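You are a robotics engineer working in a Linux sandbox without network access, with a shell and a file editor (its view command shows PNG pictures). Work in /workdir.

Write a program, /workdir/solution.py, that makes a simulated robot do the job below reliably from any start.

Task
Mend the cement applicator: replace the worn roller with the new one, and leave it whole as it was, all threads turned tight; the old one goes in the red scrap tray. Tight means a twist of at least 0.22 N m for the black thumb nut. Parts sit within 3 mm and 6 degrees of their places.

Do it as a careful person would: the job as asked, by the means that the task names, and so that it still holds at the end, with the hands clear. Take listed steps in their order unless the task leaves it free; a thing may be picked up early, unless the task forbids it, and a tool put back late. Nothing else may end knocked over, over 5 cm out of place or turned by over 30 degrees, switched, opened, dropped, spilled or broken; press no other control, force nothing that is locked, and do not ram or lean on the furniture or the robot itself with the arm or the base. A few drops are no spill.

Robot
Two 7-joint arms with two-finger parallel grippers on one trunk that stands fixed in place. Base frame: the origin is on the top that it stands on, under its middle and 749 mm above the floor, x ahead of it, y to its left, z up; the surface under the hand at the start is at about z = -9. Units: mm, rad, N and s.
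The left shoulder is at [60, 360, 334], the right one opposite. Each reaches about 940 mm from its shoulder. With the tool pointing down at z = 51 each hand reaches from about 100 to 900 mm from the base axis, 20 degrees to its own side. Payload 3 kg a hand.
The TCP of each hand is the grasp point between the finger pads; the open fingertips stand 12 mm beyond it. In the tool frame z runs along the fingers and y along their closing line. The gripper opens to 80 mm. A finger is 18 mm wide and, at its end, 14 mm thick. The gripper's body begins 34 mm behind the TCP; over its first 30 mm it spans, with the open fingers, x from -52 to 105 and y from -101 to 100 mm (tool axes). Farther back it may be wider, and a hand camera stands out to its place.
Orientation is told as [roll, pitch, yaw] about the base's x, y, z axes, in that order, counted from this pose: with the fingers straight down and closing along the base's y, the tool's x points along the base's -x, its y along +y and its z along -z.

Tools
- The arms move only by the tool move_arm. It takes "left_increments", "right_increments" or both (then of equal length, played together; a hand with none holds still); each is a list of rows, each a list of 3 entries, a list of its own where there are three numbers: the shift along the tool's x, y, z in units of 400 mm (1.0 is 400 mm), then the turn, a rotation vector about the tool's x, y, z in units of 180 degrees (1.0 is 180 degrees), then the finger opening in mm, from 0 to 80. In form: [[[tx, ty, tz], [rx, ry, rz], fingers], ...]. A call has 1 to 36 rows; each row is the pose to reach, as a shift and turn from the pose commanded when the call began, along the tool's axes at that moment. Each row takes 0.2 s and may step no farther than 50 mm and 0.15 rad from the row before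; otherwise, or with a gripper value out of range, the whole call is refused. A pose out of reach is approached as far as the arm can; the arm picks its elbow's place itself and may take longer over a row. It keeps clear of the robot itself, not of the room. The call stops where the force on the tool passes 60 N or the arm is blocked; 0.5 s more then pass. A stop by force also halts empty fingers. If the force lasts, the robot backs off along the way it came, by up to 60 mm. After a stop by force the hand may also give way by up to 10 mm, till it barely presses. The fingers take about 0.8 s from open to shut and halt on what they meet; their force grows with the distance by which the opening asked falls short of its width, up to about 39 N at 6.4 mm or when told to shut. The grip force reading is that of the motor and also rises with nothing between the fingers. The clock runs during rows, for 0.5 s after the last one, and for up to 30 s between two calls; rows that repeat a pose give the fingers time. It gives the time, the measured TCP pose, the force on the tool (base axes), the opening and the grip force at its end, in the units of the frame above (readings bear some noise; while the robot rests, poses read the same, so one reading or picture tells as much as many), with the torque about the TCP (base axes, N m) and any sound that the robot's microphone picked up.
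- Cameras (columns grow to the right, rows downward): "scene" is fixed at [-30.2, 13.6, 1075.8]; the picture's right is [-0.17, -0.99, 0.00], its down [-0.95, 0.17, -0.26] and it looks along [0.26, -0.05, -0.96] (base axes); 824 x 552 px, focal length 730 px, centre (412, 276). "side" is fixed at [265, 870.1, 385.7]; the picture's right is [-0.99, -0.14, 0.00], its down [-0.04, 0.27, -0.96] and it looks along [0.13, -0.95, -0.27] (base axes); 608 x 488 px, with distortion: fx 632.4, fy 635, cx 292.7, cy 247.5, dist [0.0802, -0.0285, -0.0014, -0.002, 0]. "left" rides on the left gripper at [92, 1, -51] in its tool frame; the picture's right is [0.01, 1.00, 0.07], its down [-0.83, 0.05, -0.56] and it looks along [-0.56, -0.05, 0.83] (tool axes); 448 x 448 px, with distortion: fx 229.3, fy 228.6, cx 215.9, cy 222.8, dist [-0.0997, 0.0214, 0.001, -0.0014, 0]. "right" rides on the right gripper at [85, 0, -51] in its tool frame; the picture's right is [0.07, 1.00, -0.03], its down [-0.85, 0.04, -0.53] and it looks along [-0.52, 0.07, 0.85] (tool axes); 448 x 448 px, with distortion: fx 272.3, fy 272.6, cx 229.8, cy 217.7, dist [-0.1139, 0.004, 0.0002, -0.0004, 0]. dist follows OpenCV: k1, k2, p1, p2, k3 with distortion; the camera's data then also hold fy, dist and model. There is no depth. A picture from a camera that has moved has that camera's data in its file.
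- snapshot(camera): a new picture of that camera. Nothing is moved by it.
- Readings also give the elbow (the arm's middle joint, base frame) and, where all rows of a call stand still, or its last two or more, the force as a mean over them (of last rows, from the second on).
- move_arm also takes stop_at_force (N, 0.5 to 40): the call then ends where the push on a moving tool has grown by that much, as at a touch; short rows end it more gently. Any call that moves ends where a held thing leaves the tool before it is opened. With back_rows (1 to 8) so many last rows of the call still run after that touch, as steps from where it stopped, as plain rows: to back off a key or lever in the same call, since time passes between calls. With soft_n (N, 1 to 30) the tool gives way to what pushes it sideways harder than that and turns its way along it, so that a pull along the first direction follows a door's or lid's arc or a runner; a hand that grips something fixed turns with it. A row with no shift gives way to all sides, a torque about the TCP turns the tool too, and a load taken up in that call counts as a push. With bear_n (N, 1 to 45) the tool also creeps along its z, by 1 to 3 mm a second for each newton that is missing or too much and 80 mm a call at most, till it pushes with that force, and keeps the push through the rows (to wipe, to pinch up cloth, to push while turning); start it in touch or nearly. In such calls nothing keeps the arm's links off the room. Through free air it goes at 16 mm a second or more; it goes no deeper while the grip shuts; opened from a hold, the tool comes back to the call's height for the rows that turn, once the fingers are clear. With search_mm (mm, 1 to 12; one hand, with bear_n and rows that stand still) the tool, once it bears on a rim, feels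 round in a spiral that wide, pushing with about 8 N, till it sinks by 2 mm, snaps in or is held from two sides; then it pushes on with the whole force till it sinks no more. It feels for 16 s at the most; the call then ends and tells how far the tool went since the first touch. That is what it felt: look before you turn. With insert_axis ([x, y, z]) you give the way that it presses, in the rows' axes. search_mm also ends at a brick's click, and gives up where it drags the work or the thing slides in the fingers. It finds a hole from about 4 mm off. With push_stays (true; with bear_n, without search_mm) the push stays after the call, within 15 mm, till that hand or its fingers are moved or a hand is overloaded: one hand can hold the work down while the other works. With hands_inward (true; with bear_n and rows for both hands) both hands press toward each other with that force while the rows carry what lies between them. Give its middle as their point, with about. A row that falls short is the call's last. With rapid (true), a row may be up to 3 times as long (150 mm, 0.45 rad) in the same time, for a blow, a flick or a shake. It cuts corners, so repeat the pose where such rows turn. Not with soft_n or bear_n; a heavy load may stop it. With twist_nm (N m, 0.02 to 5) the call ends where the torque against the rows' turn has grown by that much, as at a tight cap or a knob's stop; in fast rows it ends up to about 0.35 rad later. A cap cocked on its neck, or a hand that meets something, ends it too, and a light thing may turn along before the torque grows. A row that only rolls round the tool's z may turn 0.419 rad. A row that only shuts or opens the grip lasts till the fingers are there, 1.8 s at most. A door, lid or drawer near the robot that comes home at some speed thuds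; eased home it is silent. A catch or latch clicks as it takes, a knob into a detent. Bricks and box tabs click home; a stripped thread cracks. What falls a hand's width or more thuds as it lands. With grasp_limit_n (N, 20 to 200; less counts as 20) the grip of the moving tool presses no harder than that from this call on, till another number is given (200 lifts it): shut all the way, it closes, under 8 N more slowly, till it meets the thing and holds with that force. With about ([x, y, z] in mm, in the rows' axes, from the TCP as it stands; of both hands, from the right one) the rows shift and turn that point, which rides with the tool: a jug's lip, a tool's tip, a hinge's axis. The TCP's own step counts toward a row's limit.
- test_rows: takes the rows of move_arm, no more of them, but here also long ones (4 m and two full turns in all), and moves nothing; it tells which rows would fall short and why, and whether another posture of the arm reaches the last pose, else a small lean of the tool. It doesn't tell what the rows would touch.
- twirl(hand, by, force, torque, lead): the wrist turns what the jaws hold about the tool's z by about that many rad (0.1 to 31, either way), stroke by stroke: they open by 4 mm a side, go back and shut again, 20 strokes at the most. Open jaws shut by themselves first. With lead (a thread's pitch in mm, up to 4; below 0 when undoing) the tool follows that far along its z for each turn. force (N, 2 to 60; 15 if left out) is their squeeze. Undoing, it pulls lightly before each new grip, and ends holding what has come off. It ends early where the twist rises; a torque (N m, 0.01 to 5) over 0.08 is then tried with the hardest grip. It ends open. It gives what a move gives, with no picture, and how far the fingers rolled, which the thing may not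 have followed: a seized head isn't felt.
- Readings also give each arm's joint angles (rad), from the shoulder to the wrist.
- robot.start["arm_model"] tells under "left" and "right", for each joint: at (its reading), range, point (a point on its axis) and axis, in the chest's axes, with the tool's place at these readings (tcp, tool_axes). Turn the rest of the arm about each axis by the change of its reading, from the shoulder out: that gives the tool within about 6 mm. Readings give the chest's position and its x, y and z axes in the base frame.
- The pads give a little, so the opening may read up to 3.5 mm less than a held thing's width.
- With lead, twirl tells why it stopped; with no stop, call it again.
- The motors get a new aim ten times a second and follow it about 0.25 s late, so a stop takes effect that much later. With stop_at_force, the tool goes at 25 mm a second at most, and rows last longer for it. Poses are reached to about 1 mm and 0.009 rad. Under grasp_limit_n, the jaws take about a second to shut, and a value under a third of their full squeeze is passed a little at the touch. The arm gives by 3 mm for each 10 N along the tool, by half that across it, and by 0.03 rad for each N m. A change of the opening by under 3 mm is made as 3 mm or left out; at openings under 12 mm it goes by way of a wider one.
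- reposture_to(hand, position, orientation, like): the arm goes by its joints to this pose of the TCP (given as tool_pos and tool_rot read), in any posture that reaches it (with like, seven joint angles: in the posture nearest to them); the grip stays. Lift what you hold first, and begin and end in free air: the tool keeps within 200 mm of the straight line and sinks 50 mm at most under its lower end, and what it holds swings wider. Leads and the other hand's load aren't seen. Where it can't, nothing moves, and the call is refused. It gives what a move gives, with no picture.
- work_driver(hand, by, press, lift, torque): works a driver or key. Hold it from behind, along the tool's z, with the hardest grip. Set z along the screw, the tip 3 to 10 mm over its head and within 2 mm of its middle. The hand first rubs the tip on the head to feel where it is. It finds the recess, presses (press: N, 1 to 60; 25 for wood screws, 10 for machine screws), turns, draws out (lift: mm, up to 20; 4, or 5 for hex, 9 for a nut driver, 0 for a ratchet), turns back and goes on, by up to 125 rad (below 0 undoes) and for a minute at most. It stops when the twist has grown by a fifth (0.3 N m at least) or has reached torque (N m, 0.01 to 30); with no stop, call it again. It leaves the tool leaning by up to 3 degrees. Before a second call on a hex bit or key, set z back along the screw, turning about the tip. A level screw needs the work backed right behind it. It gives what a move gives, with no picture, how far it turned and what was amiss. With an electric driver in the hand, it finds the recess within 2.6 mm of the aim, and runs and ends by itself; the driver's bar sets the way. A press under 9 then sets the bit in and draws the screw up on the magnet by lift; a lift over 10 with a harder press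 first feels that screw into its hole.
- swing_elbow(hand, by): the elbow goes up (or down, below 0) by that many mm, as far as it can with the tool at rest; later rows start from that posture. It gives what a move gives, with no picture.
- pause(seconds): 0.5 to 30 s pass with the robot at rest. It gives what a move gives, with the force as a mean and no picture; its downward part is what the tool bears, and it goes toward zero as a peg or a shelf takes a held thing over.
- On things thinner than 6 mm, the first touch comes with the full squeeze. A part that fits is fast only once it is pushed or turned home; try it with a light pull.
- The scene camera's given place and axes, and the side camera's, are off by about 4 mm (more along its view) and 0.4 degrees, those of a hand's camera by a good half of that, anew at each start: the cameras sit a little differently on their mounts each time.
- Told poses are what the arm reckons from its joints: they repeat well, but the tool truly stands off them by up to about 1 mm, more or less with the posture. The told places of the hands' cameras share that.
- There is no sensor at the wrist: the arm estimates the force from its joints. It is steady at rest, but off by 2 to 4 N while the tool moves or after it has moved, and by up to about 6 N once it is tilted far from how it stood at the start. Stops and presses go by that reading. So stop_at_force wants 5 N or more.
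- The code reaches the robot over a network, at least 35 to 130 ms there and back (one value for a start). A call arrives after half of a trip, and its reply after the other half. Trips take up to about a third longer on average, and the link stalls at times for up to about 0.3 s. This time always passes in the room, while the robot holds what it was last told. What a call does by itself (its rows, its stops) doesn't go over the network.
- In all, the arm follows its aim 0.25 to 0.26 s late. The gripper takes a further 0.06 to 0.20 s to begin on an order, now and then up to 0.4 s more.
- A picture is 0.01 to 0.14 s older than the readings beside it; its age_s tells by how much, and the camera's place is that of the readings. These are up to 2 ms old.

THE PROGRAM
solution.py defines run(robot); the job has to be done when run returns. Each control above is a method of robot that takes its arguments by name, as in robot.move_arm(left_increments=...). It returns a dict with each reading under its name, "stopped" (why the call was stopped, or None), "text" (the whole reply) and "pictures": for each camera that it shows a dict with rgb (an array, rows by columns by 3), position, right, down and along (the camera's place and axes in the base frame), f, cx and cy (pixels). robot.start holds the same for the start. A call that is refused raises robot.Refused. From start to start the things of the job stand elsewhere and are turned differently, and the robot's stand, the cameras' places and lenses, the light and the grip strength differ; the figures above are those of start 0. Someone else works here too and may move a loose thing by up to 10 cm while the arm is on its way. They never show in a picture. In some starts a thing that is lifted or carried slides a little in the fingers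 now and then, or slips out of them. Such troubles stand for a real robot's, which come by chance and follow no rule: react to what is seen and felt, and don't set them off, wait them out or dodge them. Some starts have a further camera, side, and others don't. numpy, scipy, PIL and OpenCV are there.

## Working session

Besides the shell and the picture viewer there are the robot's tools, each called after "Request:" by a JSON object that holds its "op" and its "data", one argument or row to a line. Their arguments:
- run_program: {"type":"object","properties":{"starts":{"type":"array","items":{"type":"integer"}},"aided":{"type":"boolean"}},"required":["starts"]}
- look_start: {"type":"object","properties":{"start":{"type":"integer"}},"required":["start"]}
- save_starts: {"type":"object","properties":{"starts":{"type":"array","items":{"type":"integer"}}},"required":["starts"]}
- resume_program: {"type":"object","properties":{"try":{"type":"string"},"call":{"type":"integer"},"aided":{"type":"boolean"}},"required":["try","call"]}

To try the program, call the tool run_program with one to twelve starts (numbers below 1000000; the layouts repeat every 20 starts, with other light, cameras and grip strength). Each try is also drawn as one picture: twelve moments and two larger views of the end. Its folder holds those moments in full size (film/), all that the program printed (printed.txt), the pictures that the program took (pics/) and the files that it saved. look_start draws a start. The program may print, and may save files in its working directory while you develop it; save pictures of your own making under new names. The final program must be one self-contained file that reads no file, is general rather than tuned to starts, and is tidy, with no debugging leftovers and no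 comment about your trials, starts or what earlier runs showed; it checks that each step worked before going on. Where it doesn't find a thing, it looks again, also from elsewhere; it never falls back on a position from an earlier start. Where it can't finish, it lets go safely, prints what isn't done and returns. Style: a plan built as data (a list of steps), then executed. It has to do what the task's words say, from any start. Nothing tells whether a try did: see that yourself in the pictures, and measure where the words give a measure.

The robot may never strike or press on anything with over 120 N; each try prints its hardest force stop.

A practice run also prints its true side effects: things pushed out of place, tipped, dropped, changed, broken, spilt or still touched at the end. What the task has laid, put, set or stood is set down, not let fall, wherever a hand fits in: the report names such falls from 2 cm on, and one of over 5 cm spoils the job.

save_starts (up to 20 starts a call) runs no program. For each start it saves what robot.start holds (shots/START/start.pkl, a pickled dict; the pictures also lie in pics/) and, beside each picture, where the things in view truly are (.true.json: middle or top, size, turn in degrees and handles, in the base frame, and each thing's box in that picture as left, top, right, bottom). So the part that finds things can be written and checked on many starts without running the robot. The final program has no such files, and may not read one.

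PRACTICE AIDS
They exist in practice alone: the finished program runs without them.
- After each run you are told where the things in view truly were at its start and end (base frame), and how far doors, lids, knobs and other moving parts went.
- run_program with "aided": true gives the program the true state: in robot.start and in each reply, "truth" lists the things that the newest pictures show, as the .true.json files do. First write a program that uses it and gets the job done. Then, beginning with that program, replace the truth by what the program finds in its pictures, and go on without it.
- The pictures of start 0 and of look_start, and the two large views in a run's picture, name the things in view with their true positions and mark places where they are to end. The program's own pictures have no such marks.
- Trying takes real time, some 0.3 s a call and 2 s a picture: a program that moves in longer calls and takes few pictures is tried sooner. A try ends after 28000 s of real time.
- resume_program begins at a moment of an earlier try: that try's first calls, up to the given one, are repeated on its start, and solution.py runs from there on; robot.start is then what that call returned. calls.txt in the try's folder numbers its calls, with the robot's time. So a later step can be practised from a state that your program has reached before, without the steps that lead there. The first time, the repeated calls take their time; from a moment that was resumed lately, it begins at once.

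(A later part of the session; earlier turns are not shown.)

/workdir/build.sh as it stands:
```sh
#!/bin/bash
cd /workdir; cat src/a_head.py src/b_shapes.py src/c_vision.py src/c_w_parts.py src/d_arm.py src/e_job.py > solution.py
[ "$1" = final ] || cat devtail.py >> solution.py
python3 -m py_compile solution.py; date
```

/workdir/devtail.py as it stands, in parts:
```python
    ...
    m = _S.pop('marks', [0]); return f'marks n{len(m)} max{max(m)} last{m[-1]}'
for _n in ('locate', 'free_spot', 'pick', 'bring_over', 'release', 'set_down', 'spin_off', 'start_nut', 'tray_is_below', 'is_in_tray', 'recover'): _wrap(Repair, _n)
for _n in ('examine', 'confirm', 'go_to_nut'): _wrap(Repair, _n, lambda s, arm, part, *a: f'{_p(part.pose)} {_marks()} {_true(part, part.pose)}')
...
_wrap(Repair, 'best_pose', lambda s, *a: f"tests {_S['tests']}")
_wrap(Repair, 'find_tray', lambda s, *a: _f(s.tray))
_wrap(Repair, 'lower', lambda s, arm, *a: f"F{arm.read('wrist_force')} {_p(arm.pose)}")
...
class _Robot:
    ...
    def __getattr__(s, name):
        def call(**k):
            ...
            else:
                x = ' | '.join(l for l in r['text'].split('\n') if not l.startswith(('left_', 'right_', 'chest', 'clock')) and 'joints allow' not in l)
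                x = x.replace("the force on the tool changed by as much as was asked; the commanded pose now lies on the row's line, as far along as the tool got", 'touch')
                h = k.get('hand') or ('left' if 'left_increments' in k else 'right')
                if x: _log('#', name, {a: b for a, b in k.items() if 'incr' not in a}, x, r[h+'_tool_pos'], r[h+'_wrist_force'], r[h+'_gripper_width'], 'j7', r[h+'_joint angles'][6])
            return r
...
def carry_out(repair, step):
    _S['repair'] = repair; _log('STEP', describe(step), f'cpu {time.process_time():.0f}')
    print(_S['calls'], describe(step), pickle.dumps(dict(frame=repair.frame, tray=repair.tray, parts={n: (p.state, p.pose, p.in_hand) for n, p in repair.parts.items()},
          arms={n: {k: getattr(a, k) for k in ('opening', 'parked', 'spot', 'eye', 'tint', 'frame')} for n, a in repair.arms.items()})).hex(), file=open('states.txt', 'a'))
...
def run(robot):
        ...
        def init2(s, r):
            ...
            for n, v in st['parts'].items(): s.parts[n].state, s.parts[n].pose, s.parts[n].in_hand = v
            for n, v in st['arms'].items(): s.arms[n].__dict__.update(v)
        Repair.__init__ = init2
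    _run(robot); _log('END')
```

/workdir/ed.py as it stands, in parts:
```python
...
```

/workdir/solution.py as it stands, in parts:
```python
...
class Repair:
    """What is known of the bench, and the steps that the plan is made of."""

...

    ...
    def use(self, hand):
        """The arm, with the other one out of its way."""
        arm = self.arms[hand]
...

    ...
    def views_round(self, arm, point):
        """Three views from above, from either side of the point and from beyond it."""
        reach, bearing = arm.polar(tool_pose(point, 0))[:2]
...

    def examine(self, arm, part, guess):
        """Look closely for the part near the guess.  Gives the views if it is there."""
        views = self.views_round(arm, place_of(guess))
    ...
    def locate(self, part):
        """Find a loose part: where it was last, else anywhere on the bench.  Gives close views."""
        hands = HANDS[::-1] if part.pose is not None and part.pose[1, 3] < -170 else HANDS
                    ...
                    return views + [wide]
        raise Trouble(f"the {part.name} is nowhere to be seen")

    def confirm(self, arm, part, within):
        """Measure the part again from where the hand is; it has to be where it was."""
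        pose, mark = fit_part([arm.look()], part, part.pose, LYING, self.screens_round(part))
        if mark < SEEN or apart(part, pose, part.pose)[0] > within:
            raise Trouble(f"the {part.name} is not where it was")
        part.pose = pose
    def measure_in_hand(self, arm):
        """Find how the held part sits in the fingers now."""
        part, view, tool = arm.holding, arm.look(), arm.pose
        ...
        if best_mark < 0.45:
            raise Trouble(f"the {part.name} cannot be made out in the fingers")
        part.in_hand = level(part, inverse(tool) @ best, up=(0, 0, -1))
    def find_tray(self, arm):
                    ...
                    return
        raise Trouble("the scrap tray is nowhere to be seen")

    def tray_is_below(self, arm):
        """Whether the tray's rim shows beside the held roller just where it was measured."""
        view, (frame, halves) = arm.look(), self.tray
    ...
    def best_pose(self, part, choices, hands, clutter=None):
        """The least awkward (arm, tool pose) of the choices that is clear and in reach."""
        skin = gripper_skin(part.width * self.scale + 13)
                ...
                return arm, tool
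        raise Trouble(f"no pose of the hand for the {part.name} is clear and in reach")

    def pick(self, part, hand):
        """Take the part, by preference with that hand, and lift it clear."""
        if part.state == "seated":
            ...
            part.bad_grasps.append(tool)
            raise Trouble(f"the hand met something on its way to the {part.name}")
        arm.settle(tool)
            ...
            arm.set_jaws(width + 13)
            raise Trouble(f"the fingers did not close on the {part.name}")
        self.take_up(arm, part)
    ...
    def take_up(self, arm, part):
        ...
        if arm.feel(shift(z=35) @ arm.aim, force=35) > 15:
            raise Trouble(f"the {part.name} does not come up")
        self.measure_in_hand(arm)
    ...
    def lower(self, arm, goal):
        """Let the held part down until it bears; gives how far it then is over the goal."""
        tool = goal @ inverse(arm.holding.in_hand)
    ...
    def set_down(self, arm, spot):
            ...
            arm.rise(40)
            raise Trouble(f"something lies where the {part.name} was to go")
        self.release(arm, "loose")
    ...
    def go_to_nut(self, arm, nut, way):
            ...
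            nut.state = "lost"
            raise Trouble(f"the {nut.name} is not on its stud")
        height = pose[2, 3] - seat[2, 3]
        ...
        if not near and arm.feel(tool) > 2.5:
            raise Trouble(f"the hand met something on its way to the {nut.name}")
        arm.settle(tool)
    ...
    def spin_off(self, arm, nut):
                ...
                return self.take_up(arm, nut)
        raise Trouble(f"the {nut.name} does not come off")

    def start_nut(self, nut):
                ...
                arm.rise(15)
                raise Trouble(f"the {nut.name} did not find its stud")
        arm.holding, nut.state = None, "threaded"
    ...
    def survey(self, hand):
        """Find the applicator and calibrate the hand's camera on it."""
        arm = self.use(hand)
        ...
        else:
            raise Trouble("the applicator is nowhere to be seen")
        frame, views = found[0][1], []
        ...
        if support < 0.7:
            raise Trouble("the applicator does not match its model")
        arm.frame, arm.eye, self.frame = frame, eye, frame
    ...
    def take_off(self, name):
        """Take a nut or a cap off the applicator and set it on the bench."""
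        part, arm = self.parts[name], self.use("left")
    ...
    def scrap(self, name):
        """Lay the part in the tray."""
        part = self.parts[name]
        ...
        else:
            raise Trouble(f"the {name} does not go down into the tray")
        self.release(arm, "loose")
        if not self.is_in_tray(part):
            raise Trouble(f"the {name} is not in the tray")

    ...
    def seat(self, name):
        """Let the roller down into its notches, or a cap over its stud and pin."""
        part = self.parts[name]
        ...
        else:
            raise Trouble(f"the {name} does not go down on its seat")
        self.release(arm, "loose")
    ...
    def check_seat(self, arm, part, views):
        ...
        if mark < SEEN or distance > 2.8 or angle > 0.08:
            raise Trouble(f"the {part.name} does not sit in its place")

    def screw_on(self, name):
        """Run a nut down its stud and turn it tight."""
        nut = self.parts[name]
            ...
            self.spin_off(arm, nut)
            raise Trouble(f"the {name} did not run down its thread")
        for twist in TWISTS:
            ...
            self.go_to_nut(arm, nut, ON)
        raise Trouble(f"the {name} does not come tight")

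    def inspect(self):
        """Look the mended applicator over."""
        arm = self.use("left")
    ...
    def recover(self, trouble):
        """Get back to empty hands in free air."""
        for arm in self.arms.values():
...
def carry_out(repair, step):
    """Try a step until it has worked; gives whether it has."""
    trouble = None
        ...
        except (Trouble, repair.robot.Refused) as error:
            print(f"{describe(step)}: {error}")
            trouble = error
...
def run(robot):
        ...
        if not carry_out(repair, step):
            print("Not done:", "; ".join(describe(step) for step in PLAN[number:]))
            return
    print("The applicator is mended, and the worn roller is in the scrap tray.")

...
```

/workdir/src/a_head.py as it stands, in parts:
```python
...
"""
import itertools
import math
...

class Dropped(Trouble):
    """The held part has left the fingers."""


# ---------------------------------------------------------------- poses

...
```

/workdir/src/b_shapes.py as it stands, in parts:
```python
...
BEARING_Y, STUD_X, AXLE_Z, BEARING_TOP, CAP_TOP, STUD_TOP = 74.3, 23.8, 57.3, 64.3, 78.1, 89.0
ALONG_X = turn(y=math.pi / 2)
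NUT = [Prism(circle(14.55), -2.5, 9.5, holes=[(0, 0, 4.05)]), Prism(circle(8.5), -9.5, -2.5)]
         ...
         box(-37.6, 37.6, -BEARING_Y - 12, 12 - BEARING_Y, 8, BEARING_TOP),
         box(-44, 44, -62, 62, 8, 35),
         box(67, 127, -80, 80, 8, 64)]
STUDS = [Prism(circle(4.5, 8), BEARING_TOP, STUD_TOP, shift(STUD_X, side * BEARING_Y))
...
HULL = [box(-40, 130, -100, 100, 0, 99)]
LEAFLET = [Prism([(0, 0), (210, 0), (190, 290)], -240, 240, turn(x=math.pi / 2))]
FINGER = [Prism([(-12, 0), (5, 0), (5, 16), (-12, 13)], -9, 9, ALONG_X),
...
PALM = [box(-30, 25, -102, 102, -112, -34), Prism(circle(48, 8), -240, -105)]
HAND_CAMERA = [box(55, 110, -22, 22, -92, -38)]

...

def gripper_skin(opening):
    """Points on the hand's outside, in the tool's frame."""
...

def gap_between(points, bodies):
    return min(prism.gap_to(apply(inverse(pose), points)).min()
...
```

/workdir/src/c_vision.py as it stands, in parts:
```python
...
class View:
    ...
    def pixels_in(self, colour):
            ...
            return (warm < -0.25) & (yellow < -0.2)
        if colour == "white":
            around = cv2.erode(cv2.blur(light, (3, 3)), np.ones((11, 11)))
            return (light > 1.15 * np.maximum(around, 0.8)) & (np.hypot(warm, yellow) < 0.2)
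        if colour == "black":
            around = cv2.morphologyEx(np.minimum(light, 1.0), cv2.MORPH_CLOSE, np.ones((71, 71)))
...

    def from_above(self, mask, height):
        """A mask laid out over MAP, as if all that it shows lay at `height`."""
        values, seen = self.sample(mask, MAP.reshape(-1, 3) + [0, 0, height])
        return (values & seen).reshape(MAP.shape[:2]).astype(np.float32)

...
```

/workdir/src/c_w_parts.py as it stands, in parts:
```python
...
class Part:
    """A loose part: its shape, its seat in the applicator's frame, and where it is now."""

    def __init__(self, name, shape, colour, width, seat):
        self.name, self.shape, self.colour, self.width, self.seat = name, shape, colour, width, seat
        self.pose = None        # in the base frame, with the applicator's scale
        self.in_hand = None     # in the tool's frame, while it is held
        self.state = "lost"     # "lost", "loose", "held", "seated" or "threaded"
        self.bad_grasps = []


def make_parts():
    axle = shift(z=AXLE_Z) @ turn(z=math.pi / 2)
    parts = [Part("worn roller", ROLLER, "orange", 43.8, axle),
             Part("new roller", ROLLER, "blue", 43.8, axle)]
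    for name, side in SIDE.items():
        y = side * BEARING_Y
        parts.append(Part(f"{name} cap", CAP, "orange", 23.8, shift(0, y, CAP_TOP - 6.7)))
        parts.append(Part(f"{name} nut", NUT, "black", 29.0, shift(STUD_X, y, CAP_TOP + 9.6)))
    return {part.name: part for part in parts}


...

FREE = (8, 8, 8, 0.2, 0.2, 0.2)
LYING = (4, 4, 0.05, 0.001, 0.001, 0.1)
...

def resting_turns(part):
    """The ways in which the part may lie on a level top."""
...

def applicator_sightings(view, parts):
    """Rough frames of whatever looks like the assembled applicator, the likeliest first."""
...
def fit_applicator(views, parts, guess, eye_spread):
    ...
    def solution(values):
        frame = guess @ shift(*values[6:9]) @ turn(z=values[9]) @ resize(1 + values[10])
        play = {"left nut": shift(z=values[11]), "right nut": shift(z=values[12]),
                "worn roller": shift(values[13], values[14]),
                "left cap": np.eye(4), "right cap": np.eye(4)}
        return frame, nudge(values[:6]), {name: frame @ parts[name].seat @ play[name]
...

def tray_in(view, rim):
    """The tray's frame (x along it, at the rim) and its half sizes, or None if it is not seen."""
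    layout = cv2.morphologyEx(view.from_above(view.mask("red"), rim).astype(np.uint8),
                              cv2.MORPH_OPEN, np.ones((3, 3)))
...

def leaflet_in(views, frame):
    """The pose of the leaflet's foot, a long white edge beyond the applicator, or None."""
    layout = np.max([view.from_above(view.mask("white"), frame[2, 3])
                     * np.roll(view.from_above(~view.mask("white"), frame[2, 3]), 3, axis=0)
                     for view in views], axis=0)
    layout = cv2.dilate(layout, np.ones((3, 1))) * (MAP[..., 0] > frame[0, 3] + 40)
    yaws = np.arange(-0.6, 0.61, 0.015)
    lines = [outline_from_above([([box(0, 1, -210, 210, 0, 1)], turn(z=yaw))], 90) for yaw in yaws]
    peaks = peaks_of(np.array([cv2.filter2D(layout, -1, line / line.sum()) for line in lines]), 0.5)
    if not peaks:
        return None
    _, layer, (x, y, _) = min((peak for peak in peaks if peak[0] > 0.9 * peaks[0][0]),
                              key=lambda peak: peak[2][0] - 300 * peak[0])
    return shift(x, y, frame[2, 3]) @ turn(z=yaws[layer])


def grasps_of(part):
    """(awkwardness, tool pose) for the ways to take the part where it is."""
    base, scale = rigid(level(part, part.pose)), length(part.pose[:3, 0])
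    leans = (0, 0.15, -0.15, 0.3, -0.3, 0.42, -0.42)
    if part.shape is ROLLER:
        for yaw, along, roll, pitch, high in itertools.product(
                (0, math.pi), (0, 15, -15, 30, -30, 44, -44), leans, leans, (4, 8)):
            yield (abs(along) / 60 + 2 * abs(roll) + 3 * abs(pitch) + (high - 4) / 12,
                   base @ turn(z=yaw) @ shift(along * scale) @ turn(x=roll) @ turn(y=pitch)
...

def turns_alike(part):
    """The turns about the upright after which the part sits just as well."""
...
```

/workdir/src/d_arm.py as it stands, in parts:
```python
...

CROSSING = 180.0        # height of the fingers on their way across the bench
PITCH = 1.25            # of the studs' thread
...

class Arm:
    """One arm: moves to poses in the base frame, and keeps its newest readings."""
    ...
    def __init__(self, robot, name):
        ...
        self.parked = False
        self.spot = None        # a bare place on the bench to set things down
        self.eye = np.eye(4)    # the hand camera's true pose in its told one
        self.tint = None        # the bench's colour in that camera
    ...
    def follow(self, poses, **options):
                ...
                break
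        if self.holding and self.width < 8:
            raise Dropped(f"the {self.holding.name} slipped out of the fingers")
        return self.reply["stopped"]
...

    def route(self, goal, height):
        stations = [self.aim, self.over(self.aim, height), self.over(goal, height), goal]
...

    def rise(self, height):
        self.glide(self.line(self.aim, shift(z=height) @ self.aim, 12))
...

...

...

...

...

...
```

View /workdir/v/m.png

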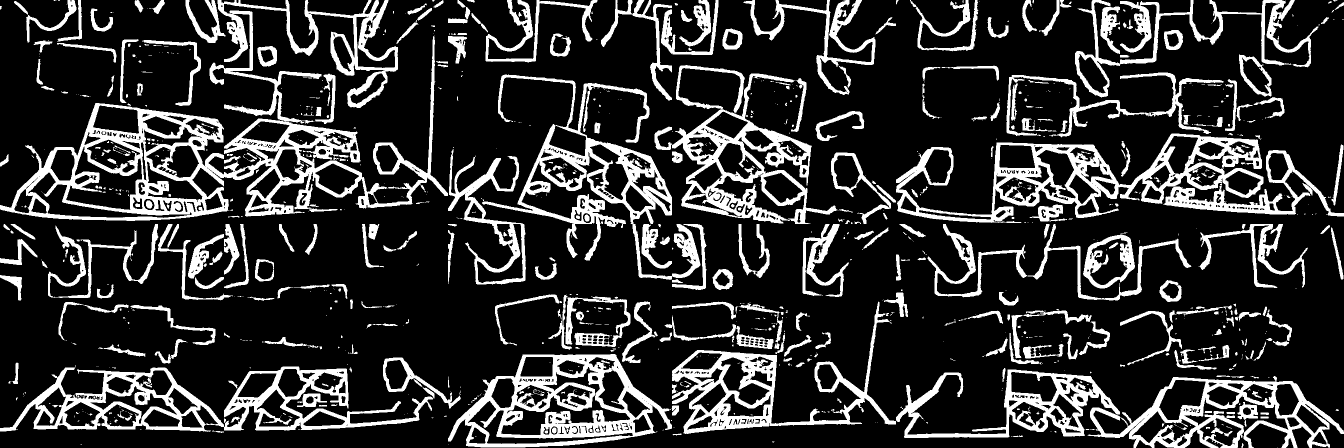

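```bash
cd /workdir && sed -i 's/light > 1.15 \* np.maximum(around, 0.8)/light > 1.1 * np.maximum(around, 0.8)/' src/c_vision.py && python3 t_leaf.py && python3 - <<'E'
import glob,json
from PIL import Image
print(glob.glob('runs/013_start15/film/*')[:20])
print([s for s in range(20) if glob.glob(f'shots/{s}/pics/*side.png')])
E
python3 mont.py 3 0.8 $(ls shots/*/pics/*side.png | head -6)
```

```text
013_start10 (array([  1.72, -24.63,  -0.17]), 0.5462366139275325) 1.4840598106384277
013_start4 (array([  4.67, -77.44,  -0.37]), -0.18874775632321852) 1.450209379196167
013_start0 (array([ 3.13, -8.  ,  1.02]), 0.1405736613927818) 1.4200248718261719
013_start15 (array([-127.76,  -82.55,   -0.13]), -6.594852677214475) 1.4806265830993652
013_start3 (array([ 2.6 , -4.13, -0.09]), 0.421720984178282) 1.508188009262085
013_start5 (array([  0.87, -19.78,   0.05]), -1.0161316930362192) 1.4569191932678223
['runs/013_start15/film/07_694s.png', 'runs/013_start15/film/05_228s.png', 'runs/013_start15/film/10_1475s.png', 'runs/013_start15/film/08_866s.png', 'runs/013_start15/film/01_28s.png', 'runs/013_start15/film/00_0s.png', 'runs/013_start15/film/04_126s.png', 'runs/013_start15/film/02_67s.png', 'runs/013_start15/film/03_92s.png', 'runs/013_start15/film/09_1081s.png', 'runs/013_start15/film/11_1812s.png', 'runs/013_start15/film/06_459s.png']
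[0, 1, 2, 3, 4, 5, 6, 7, 8, 9, 10, 11, 12, 13, 14, 15, 16, 17, 18, 19]
```

View /workdir/v/m.png

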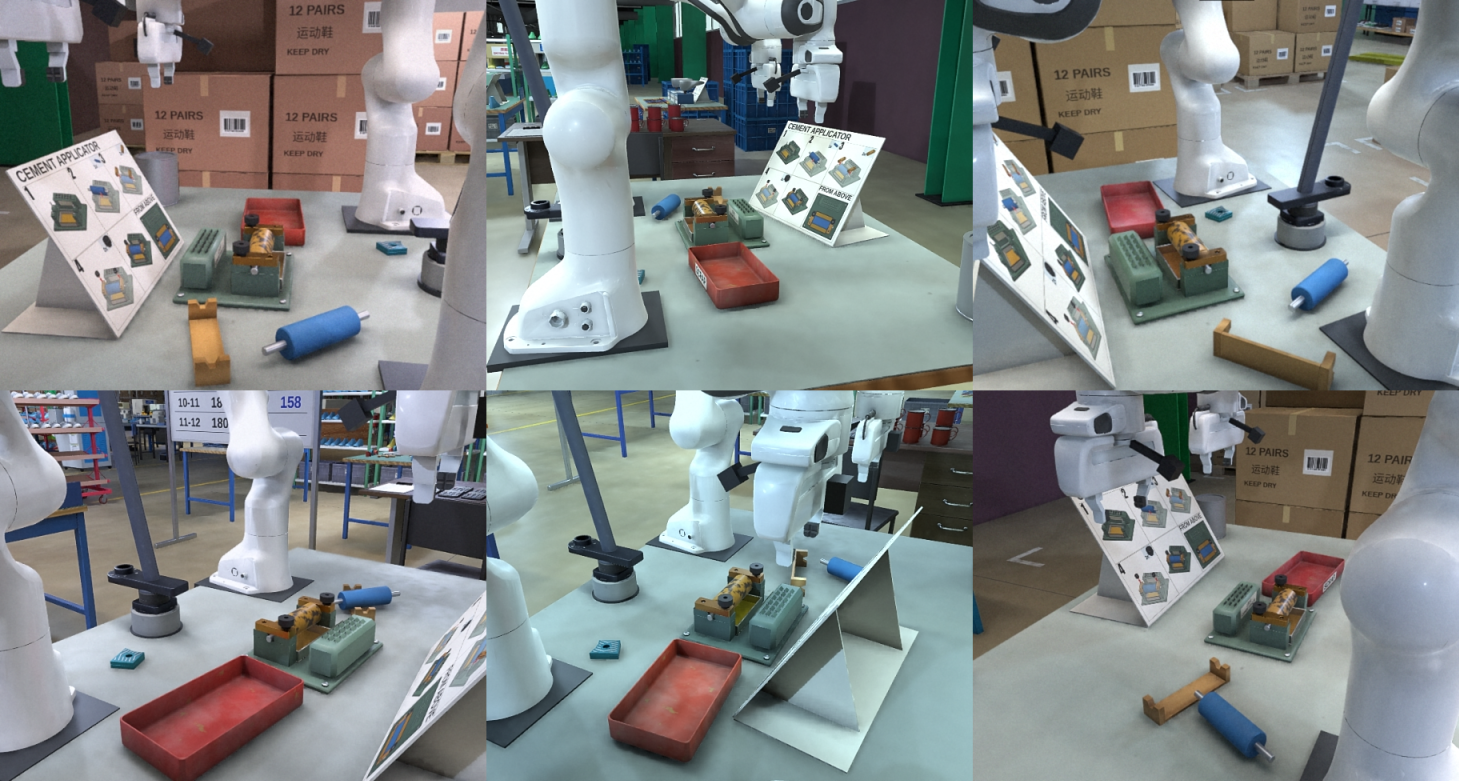

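```bash
cd /workdir && cat > t_leaf2.py <<'E'
from dev import *
for run in ['013_start10','013_start4','013_start0','013_start15','013_start3','013_start5']:
    V=load_views(run,[1,10,21,22]); t=[t for w in V.values() for t in w.d['truth'] if 'leaflet' in t['name']][0]; W,D,H=t['size']
    pose=shift(*t['centre'])@turn(z=math.radians(t['yaw']+90))@shift(-D/2,0,-H/2)
    for n in (10,21):
        v=V[n]; L=(v.rgb/v.tint).mean(2); o=[]
        for x in (6,-8):
            val,seen=v.sample(L,apply(pose,[[x,y,0] for y in np.linspace(-W/2+10,W/2-10,7)])); o.append(val[seen])
        print(run,n,o[0],o[1])
E
python3 t_leaf2.py
```

```text
013_start10 10 [1.22 0.97 1.14 1.29 1.52 1.37 1.5 ] [0.87 0.97 0.88 0.93 1.01 1.04 1.09]
013_start10 21 [1.53 1.3  1.27 1.4  1.44 1.31 1.28] [1.16 1.15 1.06 1.02 1.03 0.99 1.  ]
013_start4 10 [0.91 1.25 0.94 0.83 1.07 1.37 1.49] [0.69 1.02 0.57 0.69 0.86 0.98 1.1 ]
013_start4 21 [1.02 1.29 0.97 0.92 0.99 1.26 1.43] [0.83 1.06 0.83 0.67 0.72 0.82 1.01]
013_start0 10 [1.32 1.39 1.27 1.3  1.4  1.31 1.35] [1.09 1.06 1.08 1.   1.09 1.04 1.05]
013_start0 21 [1.28 1.33 1.32 1.23 1.36 1.33 1.3 ] [1.1  1.06 1.04 0.91 0.92 0.82 0.95]
013_start15 10 [0.98 1.24 1.19 1.24 1.26 1.31] [0.75 0.75 0.86 0.97 1.02 1.  ]
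013_start15 21 [1.17 1.31 0.59 1.2  1.21 1.05] [0.87 0.97 0.98 1.03 1.01 0.96 0.9 ]
013_start3 10 [1.47 1.44 1.39 1.44 1.43 1.25 1.4 ] [0.83 0.89 0.99 1.03 0.97 0.86 0.97]
013_start3 21 [1.64 1.64 1.62 1.64 1.59 1.34 1.43] [1.04 1.06 1.07 1.08 1.01 0.8  0.88]
013_start5 10 [1.33 1.21 1.26 1.29 1.42 1.3  1.33] [0.98 0.99 1.   0.96 1.04 0.98 0.95]
013_start5 21 [1.31 1.31 1.07 1.08 1.28 1.13 1.28] [1.03 1.   0.91 0.85 0.84 0.87 0.95]
```

```bash
cd /workdir && python3 - <<'E'
from ed import sub
import re
s=open('src/c_w_parts.py').read()
a=s.index('def leaflet_in'); b=s.index('def grasps_of')
s=s[:a]+'''def leaflet_in(views, frame):
    """The pose of the leaflet's foot, a long bright edge beyond the applicator, and its support."""
    layout = np.zeros(MAP.shape[:2], np.float32)
    for view in views:
        light = view.from_above(view.rgb.mean(axis=2), frame[2, 3])
        rise = np.roll(light, -2, axis=0) / (np.roll(light, 2, axis=0) + 1)
        layout[(rise > 1.13) & (rise < 1.9) & (MAP[..., 0] > frame[0, 3] + 40)] = 1
    yaws = np.arange(-0.6, 0.61, 0.02)
    lines = [outline_from_above([([box(0, 1, -210, 210, 0, 1)], turn(z=yaw))], 90) for yaw in yaws]
    peaks = peaks_of(np.array([cv2.filter2D(layout, -1, line / line.sum()) for line in lines]), 0.3)
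    best = None, 0.0
    for (_, layer, (x, y, _)), along in itertools.product(peaks[:4], range(-60, 61, 20)):
        def pose_of(values):
            return (shift(x, y, frame[2, 3]) @ turn(z=yaws[layer] + values[2])
                    @ shift(values[0], along + values[1]) @ resize(1 + values[3]))

        values, support = fit_edges(views, lambda values: [(SHEET, pose_of(values))],
                                    (5, 20, 0.02, 0.06), reaches=(14, 10, 7, 4, 2.5, 1.5))
        if support > best[1]:
            best = pose_of(values), support
    return best


'''+s[b:]
open('src/c_w_parts.py','w').write(s)
s=open('src/c_vision.py').read()
a=s.index('        if colour == "white"'); b=s.index('        if colour == "black"')
open('src/c_vision.py','w').write(s[:a]+s[b:])
sub('src/c_vision.py','''    def from_above(self, mask, height):
        """A mask laid out over MAP, as if all that it shows lay at `height`."""
        values, seen = self.sample(mask, MAP.reshape(-1, 3) + [0, 0, height])
        return (values & seen)''','''    def from_above(self, image, height):
        """An image laid out over MAP, as if all that it shows lay at `height`."""
        values, seen = self.sample(image, MAP.reshape(-1, 3) + [0, 0, height])
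        return (values * seen)''')
sub('src/b_shapes.py','''LEAFLET = [Prism([(0, 0), (210, 0), (190, 290)], -240, 240, turn(x=math.pi / 2))]''','''SHEET = [Prism(oblong(0, 322, -210, 210), -0.5, 0, turn(y=-0.96))]
LEAFLET = [Prism([(0, 0), (193, 0), (187, 266)], -210, 210, turn(x=math.pi / 2))]''')
E
cat > t_leaf.py <<'E'
from dev import *
ims=[]
for run in ['013_start10','013_start4','013_start0','013_start15','013_start3','013_start5']:
    V=load_views(run,[1,10,21,22]); t=[t for w in V.values() for t in w.d['truth'] if 'leaflet' in t['name']][0]; W,D,H=t['size']
    pose=shift(*t['centre'])@turn(z=math.radians(t['yaw']+90))@shift(-D/2,0,-H/2)
    for vs in ([10,21],[10],[21]):
        t0=time.time(); p,s=leaflet_in([V[n] for n in vs],V[21].d['frame'])
        print(run,vs,place_of(inverse(pose)@p),'%.1f W %.0f/%.0f sup %.2f t %.1f'%(57.3*heading_of(inverse(pose)@p),420*length(p[:3,0]),W,s,time.time()-t0))
E
python3 t_leaf.py
```

```text
013_start10 [10, 21] [-0.66 24.33 -0.17] 0.1 W 420/454 sup 0.71 t 1.9
013_start10 [10] [ -1.36 -20.31  -0.17] -0.1 W 422/454 sup 0.77 t 1.3
013_start10 [21] [ 4.16 -3.76 -0.17] 1.5 W 450/454 sup 0.69 t 1.2
013_start4 [10, 21] [  0.67 -13.07  -0.37] -0.0 W 395/416 sup 0.62 t 1.9
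013_start4 [10] [ 0.99  4.25 -0.37] -0.1 W 429/416 sup 0.84 t 1.2
013_start4 [21] [   0.16 -155.25   -0.37] -0.1 W 446/416 sup 0.75 t 1.2
013_start0 [10, 21] [ 4.41 -0.88  1.02] 2.2 W 393/389 sup 0.64 t 1.9
013_start0 [10] [  0.19 154.13   1.02] 0.3 W 424/389 sup 0.74 t 1.3
013_start0 [21] [4.17 0.66 1.02] 2.3 W 389/389 sup 0.78 t 1.3
013_start15 [10, 21] [ 2.88  2.2  -0.13] -0.4 W 440/444 sup 0.87 t 1.9
013_start15 [10] [  2.12 -14.93  -0.13] -0.3 W 431/444 sup 0.91 t 1.3
013_start15 [21] [ 8.87 -4.45 -0.13] 1.5 W 449/444 sup 0.73 t 1.2
013_start3 [10, 21] [ 1.73 -1.29 -0.09] -0.5 W 402/396 sup 0.83 t 1.7
013_start3 [10] [ 2.09  2.43 -0.09] -0.5 W 407/396 sup 0.81 t 1.3
013_start3 [21] [ 1.29  3.42 -0.09] -0.5 W 392/396 sup 0.95 t 1.1
013_start5 [10, 21] [5.94 3.08 0.05] 1.7 W 421/415 sup 0.69 t 2.0
013_start5 [10] [5.25 5.43 0.05] 1.6 W 425/415 sup 0.74 t 1.3
013_start5 [21] [ 1.37 49.45  0.05] -0.2 W 429/415 sup 0.80 t 1.3
```

```bash
cd /workdir && cp -r src src_v1 && python3 - <<'E'
from ed import sub
def cut(f,a,b,new):
    s=open(f).read(); i=s.index(a); j=s.index(b,i) if b else len(s); open(f,'w').write(s[:i]+new+s[j:])
# ---------- shapes
sub('src/b_shapes.py','-210, 210, turn(x=math.pi / 2))]','-230, 230, turn(x=math.pi / 2))]')
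sub('src/b_shapes.py','HAND_CAMERA = [box(55, 110, -22, 22, -92, -38)]','FITTINGS = [box(55, 110, -22, 22, -92, -38), box(-52, -30, -22, 22, -110, -48)]')
cut('src/b_shapes.py','def gripper_skin','def gap_between','''@functools.lru_cache
def gripper_skin(opening):
    """Points on the hand's outside, in the tool's frame."""
    fingers = [apply(pose, prism.points[::3])
               for shape, pose in gripper(np.eye(4), opening)[:2] for prism in shape]
    return np.vstack([*fingers, grid(-30, 25, -102, 102, 11, -34), grid(55, 110, -22, 22, 11, -38),
                      *(prism.points[::10] for prism in PALM + FITTINGS),
                      *(prism.corners for prism in PALM + FITTINGS)])


def tray_walls(halves):
    x, y = halves
    return [box(*sides, -TRAY_RIM, 0) for sides in (
        (-x, x, y - 4, y), (-x, x, -y, 4 - y), (x - 4, x, -y, y), (-x, 4 - x, -y, y))]


''')
sub('src/b_shapes.py','ALONG_X = turn','TRAY_FLOOR, TRAY_RIM = 4.0, 40.0\nALONG_X = turn')
sub('src/a_head.py','import itertools','import functools\nimport itertools')
# ---------- parts
f='src/c_w_parts.py'
sub(f,'''    def __init__(self, name, shape, colour, width, seat):
        self.name, self.shape, self.colour, self.width, self.seat = name, shape, colour, width, seat
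''','''    def __init__(self, name, shape, colour, hand, seat):
        self.name, self.shape, self.colour, self.hand, self.seat = name, shape, colour, hand, seat
''')
sub(f,'"""A loose part: its shape, its seat in the applicator\'s frame, and where it is now."""','"""A part: its looks, the hand that suits it, its seat in the applicator, and where it is."""')
sub(f,'''        self.bad_grasps = []
''','''        self.bad_grasps = []

    def corners(self, pose):
        return apply(pose, np.vstack([prism.corners for prism in self.shape]))

    def width(self, in_hand):
        return np.ptp(self.corners(in_hand)[:, 1])

    def resting(self, attitude, point):
        """The pose in that attitude with the middle over the point and the lowest corner at it."""
        attitude = shift(*-place_of(attitude)) @ attitude
        return shift(*point) @ shift(z=-self.corners(attitude)[:, 2].min()) @ attitude
''')
sub(f,'"orange", 43.8','"orange", "right"'); sub(f,'"blue", 43.8','"blue", "left"')
sub(f,'"orange", 23.8','"orange", name'); sub(f,'"black", 29.0','"black", name')
sub(f,'''FREE = (8''','''def tilt_of(part, pose):
    """How far the part is from lying the way it does on the applicator."""
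    return math.acos(np.clip(rigid(level(part, pose))[2, 2], -1, 1))


def is_on_its_side(part, pose):
    return part.shape is CAP and np.abs(pose[2, :3]).argmax() == 1


def as_gripped(part, in_hand):
    """The part's pose in the hand once the closing fingers have centred and squared it."""
    axes = rigid(in_hand)[:3, :3]
    x, y, z = axes[1]
    across = ((x, y, 0) if part.shape is NUT else (0, y, z) if part.shape is ROLLER else
              (0, y, 0) if abs(y) > abs(z) else (0, 0, z))
    return moved(in_hand, [0, -in_hand[1, 3], 0, *np.cross(axes @ across, (0, 1, 0))])


FREE = (8''')
cut(f,'def resting_turns','def applicator_sightings','''def attitudes_of(part):
    """The ways in which the part may lie on a level top, the usual one first."""
    if part.shape is NUT:
        return [np.eye(4), turn(y=math.pi)] + [turn(z=k * math.pi / 4) @ turn(y=tilt)
                                               for tilt in (0.9, math.pi / 2) for k in range(8)]
    return [np.eye(4)] if part.shape is ROLLER else [np.eye(4), turn(x=math.pi / 2), ALONG_X]


def tops_at(frame, point):
    """The heights at which something may lie there: on the bench, or on the applicator."""
    x, y, _ = apply(inverse(frame), point)
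    outside = FRAME[0].gap_to(np.array([[x, y, 0.0]]))[0] > 1
    return [apply(frame, [0, 0, z])[2] for z in ((0,) if outside else (8, 22, 42, BEARING_TOP))]


def sightings(view, part, frame, others):
    """(mark, pose) wherever something like the part shows in the view, the likeliest first."""
    yaws = [0] if part.shape is NUT else np.arange(24) * math.pi / 24
    turns = [turn(z=yaw) @ attitude @ resize(length(frame[:3, 0]))
             for yaw in yaws for attitude in attitudes_of(part)[:2 if part.shape is CAP else None]]
    height = part.resting(turns[0], place_of(frame))[2, 3]
    layout = view.from_above(view.mask(part.colour), height)
    scores = np.array([likeness(layout, [(part.shape[:2 if part.shape is NUT else 1], lying)], 34)
                       for lying in turns])
    found = []
    for score, layer, (x, y, _) in peaks_of(scores, 0.3)[:10]:
        ray = place_of(view.pose) - [x, y, height]
        for top in [frame[2, 3]] + tops_at(frame, place_of(frame)):
            point = [x, y, frame[2, 3]] + ray * (top - frame[2, 3]) / ray[2]
            if min(abs(top - there) for there in tops_at(frame, point)) < 1:
                pose, mark = fit_part([view], part, part.resting(turns[layer], point),
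                                      (8, 8, 1, 0.02, 0.02, 0.2), others)
                found.append((mark * min(1.0, 0.4 + score), pose))
    return sorted(found, key=lambda sighting: -sighting[0])


def fit_fallen(views, part, rough, frame, others):
    """Like fit_part, for a nut or a cap that may lie any way up, or lean on something."""
    lying, leaning = [], []
    for attitude in attitudes_of(part):
        attitude = turn(z=heading_of(rough)) @ attitude @ resize(length(frame[:3, 0]))
        guess = min((part.resting(attitude, (*rough[:2, 3], top))
                     for top in tops_at(frame, place_of(rough))),
                    key=lambda pose: abs(pose[2, 3] - rough[2, 3]))
        lying.append(fit_part(views, part, guess, (6, 6, 0.3, 0.001, 0.001, 0.3), others))
        guess = shift(z=rough[2, 3] - guess[2, 3]) @ guess
        leaning.append(fit_part(views, part, fit_part(views, part, guess, FREE, others)[0],
                                FREE, others))
    return max(lying + [(pose, mark - 0.06) for pose, mark in leaning], key=lambda fit: fit[1])


''')
sub(f,'def tray_in(view, rim):','def tray_in(view, floor):')
sub(f,'''    layout = cv2.morphologyEx(view.from_above(view.mask("red"), rim)''','''    rim = floor + TRAY_RIM
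    layout = cv2.morphologyEx(view.from_above(view.mask("red"), rim)''')
cut(f,'def grasps_of','def turns_alike','''PITCHES = (-0.37, 0.9)  # how far the hand can lean at the bench, towards its camera and away


def unrest(part, pose):
    """How far the part is from lying right, if it is let go in this pose."""
    tilt = tilt_of(part, pose)
    return 6 * tilt if tilt < 0.45 else 5 + abs(tilt - 1.3) if tilt < 1.92 else 12 - tilt


def ways_to_lay(part, in_hand):
    """(unrest, lean of the tool) for the ways to set down a part that is held like this."""
    if is_on_its_side(part, in_hand):
        return [(0.0, turn(x=roll) @ DOWN) for roll in (0.5, -0.5)]
    x, _, z = level(part, DOWN @ in_hand)[:3, 2]
    leans = [turn(y=pitch) @ DOWN for pitch in (np.clip(-math.atan2(x, z), *PITCHES), 0, *PITCHES)]
    return [(unrest(part, lean @ in_hand), lean) for lean in leans]


def grasps_of(part):
    """(awkwardness, tool pose) for the ways to take the part where it is."""
    base, scale = rigid(level(part, part.pose)), length(part.pose[:3, 0])
    leans = (0, 0.15, -0.15, 0.3, -0.3, 0.42, -0.42)
    if part.shape is ROLLER:
        for yaw, along, roll, pitch, high in itertools.product(
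                (0, math.pi), (0, 15, -15, 30, -30, 44, -44), leans, leans, (4, 8)):
            yield (abs(along) / 60 + 2 * abs(roll) + 3 * abs(pitch) + (high - 4) / 12,
                   base @ turn(z=yaw) @ shift(along * scale) @ turn(x=roll) @ turn(y=pitch)
                   @ shift(z=high) @ DOWN)
    elif part.shape is CAP:
        end, high = 19 * scale + 10.5, 6.7 * scale + 1.5
        places = ((0, end), (1, -end), (2, 0))
        if is_on_its_side(part, base):
            base, high = base @ turn(x=-math.copysign(math.pi / 2, base[2, 1])), 11.85 * scale + 4
            places = ((0, 0), (1, 20), (1, -20))
        for yaw, (awkward, along), pitch, roll in itertools.product(
                (0, math.pi), places, (*leans, 0.8, -0.8, 1.25, -1.25), (0, 0.25, -0.25, 0.5, -0.5)):
            yield (awkward + 4 * abs(pitch) + 5 * abs(roll), base @ turn(z=yaw) @ shift(along)
                   @ turn(x=roll) @ turn(y=pitch) @ shift(z=high + 5 * abs(pitch) % 4) @ DOWN)
    else:
        x, y, z = apply(part.pose, [0, 0, 3.5])
        z = max(z + NUT_GRIP - 3.5 * scale, part.corners(part.pose)[:, 2].min() + 15.5)
        first, count = (math.atan2(base[1, 2], base[0, 2]), 2 if abs(base[2, 2]) < 0.95 else 12)
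        for k, pitch in itertools.product(range(count), (0, 0.2, -0.2, 0.45, 0.7, *PITCHES)):
            tool = tool_pose((x, y, z + abs(pitch)), first + 2 * math.pi * k / count, pitch)
            ways = ways_to_lay(part, as_gripped(part, inverse(tool) @ part.pose))
            yield min(way[0] for way in ways) + 2 * abs(pitch), tool


''')
# ---------- arm
f='src/d_arm.py'
cut(f,'CROSSING =','class Arm','''CROSSING = 115.0            # least height of the fingers on their way across the bench
LEAD = 1.25 / math.tau      # of the studs' thread, for each radian
STROKE = 4 * math.pi / 3    # one turn of the wrist on a nut
ON, OFF = 1, -1             # the ways to turn a nut


''')
sub(f,'''        self.spot = None        # a bare place on the bench to set things down
''','''        self.obstacles = []     # the tall bodies that its routes keep clear of
        self.spot = None        # a bare place on the bench to set things down
        self.clutter = None     # what stands round that place
''')
sub(f,'''        if self.holding and self.width < 8:''','''        if self.holding and (self.width < 8 or "left the tool" in str(self.reply["stopped"])):''')
cut(f,'    def route(','    def rise(','''    def is_clear(self, poses):
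        points = gripper_skin(80)[::3]
        if self.holding:
            points = np.vstack([points, self.holding.corners(self.holding.in_hand)])
        swept = np.vstack([apply(pose, points) for pose in poses])
        return not self.obstacles or gap_between(swept, self.obstacles) > 15

    def route(self, goal, height):
        for height in np.arange(height, 430, 12):
            up, over = self.over(self.aim, height), self.over(goal, height)
            crossing = self.arc(up, over)
            if self.is_clear(crossing):
                break
        return self.arc(self.aim, up) + crossing + self.arc(over, goal)

    def travel(self, goal, height=CROSSING):
        """Rise to `height`, or as much higher as it takes, cross over and come down on the goal."""
        self.parked, self.aim = False, self.pose
        if not self.holding:
            self.untwist()
        self.glide(self.route(goal, height))

    def untwist(self):
        """If the upper arm has wound itself up, unwind it high over the bench; gives whether."""
        joints = self.read("joint angles")
        if abs(joints[2]) < 1.3:
            return False
        bearing = self.polar(self.aim)[1]
        self.glide(self.route(self.from_polar([420, bearing, 420, 0, 0, 0, 0]), CROSSING))
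        try:
            self.reply = self.robot.reposture_to(
                hand=self.name, position=self.read("tool_pos"), orientation=self.read("tool_rot"),
                like=[-self.side * bearing, -0.4, 0, 2.2, 0, 1.3, 0])
        except self.robot.Refused:
            return False
        self.aim = self.pose
        return True

    def reaches(self, hover, goal):
        poses = self.route(hover, CROSSING)
        poses = poses[::-max(3, len(poses) // 30 + 1)][::-1] + self.line(hover, goal, 40)
        return "fall short" not in self.robot.test_rows(**self.rows(poses))["text"]

    def settle(self, goal):
        """Go straight to the goal, and take out what the joints leave over."""
        self.glide(self.line(self.aim, goal, 15))
        for _ in range(2):
            left_over = inverse(self.pose) @ goal
            distance, angle = length(place_of(left_over)), length(rotation_of(left_over))
            if distance > 6 or angle > 0.06:
                raise Trouble(f"the {self.name} arm does not get there")
            if distance < 0.35 and angle < 0.005:
                break
            self.glide([self.aim @ left_over])
            self.aim = goal

    def feel(self, goal, near, pace=3.0, force=6.0):
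        """Go straight for the goal until something is touched; gives whether it came that near."""
        left = length(place_of(goal) - place_of(self.pose))
        for _ in range(4):
            stopped = self.follow(self.line(self.aim, goal, pace), stop_at_force=force)
            before, left = left, length(place_of(goal) - place_of(self.pose))
            if not stopped or left < near or before - left < 0.7:
                break
            pace = min(pace, 1.0)
        return left < near

''')
cut(f,'    def stroke_yaw','    def look(','''    def stroke_yaw(self, point, way):
        """The yaw from which a stroke that way round keeps to the middle of the wrist's range."""
        bearing = self.polar(tool_pose(point, 0))[1]
        return bearing + self.side * self.WRIST_MIDDLE + way * STROKE / 2

    def screw(self, angle, pace, **options):
        """Turn the hand along the thread; gives the reason if it was stopped."""
        angles = np.linspace(0, angle, math.ceil(abs(angle) / pace) + 1)[1:]
        return self.follow([self.aim @ turn(z=part) @ shift(z=part * LEAD) for part in angles],
                           **options) or ""

    def roll_to(self, yaw):
        angle = self.side * (self.polar(self.aim) - self.polar(tool_pose(place_of(self.aim), yaw)))[3]
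        self.glide([self.aim @ turn(z=part) for part in np.linspace(0, angle, 15)])

''')
sub(f,'''    def park(self''','''    def look_from(self, pose):
        """Go to the pose, or as far over it as it takes to be clear, and look."""
        while not self.is_clear([pose]):
            pose = shift(z=15) @ pose
        self.opening = 0.0 if self.holding else 80.0
        self.travel(pose)
        return self.look()

    def park(self''')
E
cat > src/e_job.py <<'E'
# ---------------------------------------------------------------- the job

OVERVIEWS = ((430, 130), (440, 380), (400, -60))    # for the left hand; mirrored for the right
CLOSE_VIEWS = (                                     # x, y, z, yaw and pitch over the applicator
    (20, 0, 215, 0, 0.5), (15, -74, 135, 0, 0), (15, 74, 135, 0, 0), (0, 0, 190, -0.8, 0),
    (0, -10, 200, -1.57, 0.4), (0, 60, 140, -1.57, 0), (0, 0, 185, -2.4, 0), (0, 50, 150, -3.1, 0))
SEEN = 0.5              # least mark at which a part counts as seen where it is expected
FOUND = 0.6             # and anywhere else
HOME = 1.3              # how far over its seat a part may seem to be and still count as on it
TWISTS = (0.42, 0.32)   # N m asked of a nut; the second is for pads that slip before the first


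class Repair:
    """What is known of the bench, and the steps that the plan is made of."""

    def __init__(self, robot):
        self.robot = robot
        self.arms = {name: Arm(robot, name) for name in HANDS}
        self.parts = make_parts()
        self.frame = None
        self.tray = None
        self.furniture = {}

    @property
    def scale(self):
        return length(self.frame[:3, 0])

    @property
    def floor(self):
        return self.frame[2, 3]

    def other(self, arm):
        return next(other for other in self.arms.values() if other is not arm)

    def use(self, hand):
        """The arm, with the other one out of its way."""
        arm = self.arms[hand]
        self.other(arm).park()
        return arm

    def neighbours(self, part):
        return [(other.shape, other.pose) for other in self.parts.values()
                if other is not part and other.state not in ("lost", "held")]

    def bodies_round(self, part):
        return [(FRAME, self.frame), *self.neighbours(part), *self.furniture.values()]

    def screens_round(self, part):
        return [body for body in self.bodies_round(part) if body[0] is not LEAFLET]

    # ------------------------------------------------------------ looking

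    def overview(self, arm, x, y):
        return arm.look_from(tool_pose((x, y * arm.side, 400), 0, 0.55))

    def views_over(self, arm, point):
        """Three views from above, from either side of the point and from beyond it."""
        reach, bearing = arm.polar(tool_pose(point, 0))[:2]
        views = []
        for farther, sideways in ((20, -75), (110, 0), (20, 75)):
            out = np.clip(reach + farther, 310 + farther / 2, 720)
            views.append(arm.look_from(
                arm.from_polar([out, bearing + sideways / out, 220, 0, 0, 0.5, 0])))
        return views

    def views_beside(self, arm, point):
        """Three close, slanting views from round the point."""
        reach, bearing, height = arm.polar(tool_pose(point, 0))[:3]
        return [arm.look_from(arm.from_polar([max(reach, 290), bearing, height + 100, wrist, 0, 0, 0]))
                for wrist in (1.2, -0.5, -2.2)]

    def examine(self, arm, part, guess):
        """Look closely for the part near the guess.  Gives the views if it is there."""
        views, others = self.views_over(arm, place_of(guess)), self.screens_round(part)
        if part.state == "loose" and part.shape is not ROLLER:
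            pose, mark = fit_part(views, part, part.pose, LYING, others)
            if mark > 0.75 and apart(part, pose, part.pose)[0] < 4:
                part.pose = pose
                return views
        guesses = [guess] + [pose for view in views for _, pose in self.sightings(view, part)[:5]]
        fits = sorted((fit_part(views, part, guess, FREE, others) for guess in guesses),
                      key=lambda fit: -fit[1])
        for rough in distinct(pose for pose, mark in fits
                              if mark > 0.35 and self.is_unclaimed(part, pose))[:3]:
            if part.shape is ROLLER:
                pose, mark = fit_part(views, part, rough, FREE, others)
            else:
                close = self.views_beside(arm, place_of(rough))
                pose, mark = fit_fallen(close + views[:1], part, rough, self.frame, others)
            if mark > FOUND and self.is_unclaimed(part, pose):
                part.pose, part.state = level(part, pose), "loose"
                return views
        return None

    def is_unclaimed(self, part, pose):
        return all(length(place_of(pose) - place_of(body)) > 15 for _, body in self.neighbours(part))

    def sightings(self, view, part):
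        return [(mark, pose) for mark, pose
                in sightings(view, part, self.frame, self.screens_round(part))
                if mark > 0.25 and self.is_unclaimed(part, pose)]

    def locate(self, part):
        """Find a loose part: where it was last, else anywhere on the bench.  Gives close views."""
        hands = HANDS[::-1] if part.pose is not None and part.pose[1, 3] < 0 else HANDS
        if part.pose is not None:
            views = self.examine(self.use(hands[0]), part, part.pose)
            if views:
                return views
        part.state = "lost"
        for hand, (x, y) in itertools.product(hands, OVERVIEWS):
            arm = self.use(hand)
            wide = self.overview(arm, x, y)
            for guess in distinct(pose for _, pose in self.sightings(wide, part))[:2]:
                views = self.examine(arm, part, guess)
                if views:
                    return views + [wide]
        raise Trouble(f"the {part.name} is nowhere to be seen")

    def confirm(self, arm, part, within, least=SEEN):
        """Measure the part again from where the hand is; it has to be where it was."""
        pose, mark = fit_part([arm.look()], part, part.pose, LYING, self.screens_round(part))
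        if mark < least or apart(part, pose, part.pose)[0] > within:
            part.state = "lost" if part.state == "loose" else part.state
            raise Trouble(f"the {part.name} is not where it was")
        part.pose = pose

    def measure_in_hand(self, arm):
        """Find how the held part sits in the fingers now."""
        part, view, tool = arm.holding, arm.look(), arm.pose
        slides = itertools.product((0, 5, -5, 10, -10), (0, 5, -5), (0, 0.2, -0.2, 0.45, -0.45))
        best, best_mark = None, 0.0
        for x, z, pitch in sorted(slides, key=lambda slide: length(np.multiply(slide, (1, 1, 25)))):
            guess = tool @ shift(x, 0, z) @ turn(y=pitch) @ part.in_hand
            pose, mark = fit_part([view], part, guess, GRIPPED, (), tool)
            if mark > best_mark + 0.03:
                best, best_mark = pose, mark
            if best_mark > 0.76:
                break
        if best_mark < 0.45:
            arm.follow([arm.aim])
            raise Trouble(f"the {part.name} cannot be made out in the fingers")
        part.in_hand = inverse(tool) @ best

    def find_tray(self, arm):
        for x, y in OVERVIEWS if arm.name == "right" else ((400, -200), (400, -60)):
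            rough = tray_in(self.overview(arm, x, y), self.floor)
            if rough:
                self.tray = tray_in(self.overview(arm, rough[0][0, 3] + 90,
                                                  rough[0][1, 3] * arm.side), self.floor)
                if self.tray:
                    self.furniture["tray"] = tray_walls(self.tray[1]), self.tray[0]
                    return
        raise Trouble("the scrap tray is nowhere to be seen")

    def tray_is_below(self, arm):
        """Whether the tray's rim shows beside the held roller just where it was measured."""
        view, (frame, halves) = arm.look(), self.tray
        held = [(ROLLER, arm.pose @ arm.holding.in_hand @ resize(1.1))]
        points = grid(-150, 150, -100, 100, 4)
        beyond = (np.abs(points[:, :2]) - halves).max(axis=1)
        red, seen = view.sample(view.mask("red"), apply(frame, points), held)
        inside, outside = seen & (beyond < -6), seen & (beyond > 8) & (np.abs(points[:, 0]) < 140)
        return inside.sum() > 20 and red[inside].mean() > 0.85 and red[outside].mean() < 0.1

    def choose_spot(self, arm, part):
        """Find the arm a bare place for the part near its seat, with room all round."""
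        views = [self.overview(arm, x, y) for x, y in OVERVIEWS[1::-1]]
        bare = np.maximum(*(view.from_above(view.mask("bench"), self.floor) for view in views))
        bare = cv2.morphologyEx(bare, cv2.MORPH_CLOSE, np.ones((3, 3)))
        room = ndimage.distance_transform_edt(bare) * CELL
        x, y = MAP[..., 0], MAP[..., 1]
        reach = np.linalg.norm(MAP[..., :2] - arm.shoulder, axis=2)
        cost = (np.linalg.norm(MAP - place_of(self.frame @ part.seat), axis=2)
                + 10 * np.maximum((115 if part.shape is ROLLER else 70) - room, 0)
                + 2 * np.maximum(100 - room, 0) + 3 * np.maximum(np.abs(y) - 400, 0)
                + 1e4 * ((reach < 330) | (reach > 600) | (x > 560) | (x < 160)))
        arm.spot = MAP[np.unravel_index(cost.argmin(), cost.shape)] + [0, 0, self.floor]
        arm.clutter = Clutter(views, self.screens_round(part), arm.spot, self.floor)

    # ------------------------------------------------------------ handling

    def best_pose(self, part, choices, hands, clutter=None):
        """The least awkward (arm, tool pose) of the choices that is clear and in reach."""
        bodies = self.bodies_round(part) + [(STUDS, self.frame)]
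        ranked = []
        for awkward, tool in choices:
            in_hand = part.in_hand if part.state == "held" else inverse(tool) @ part.pose
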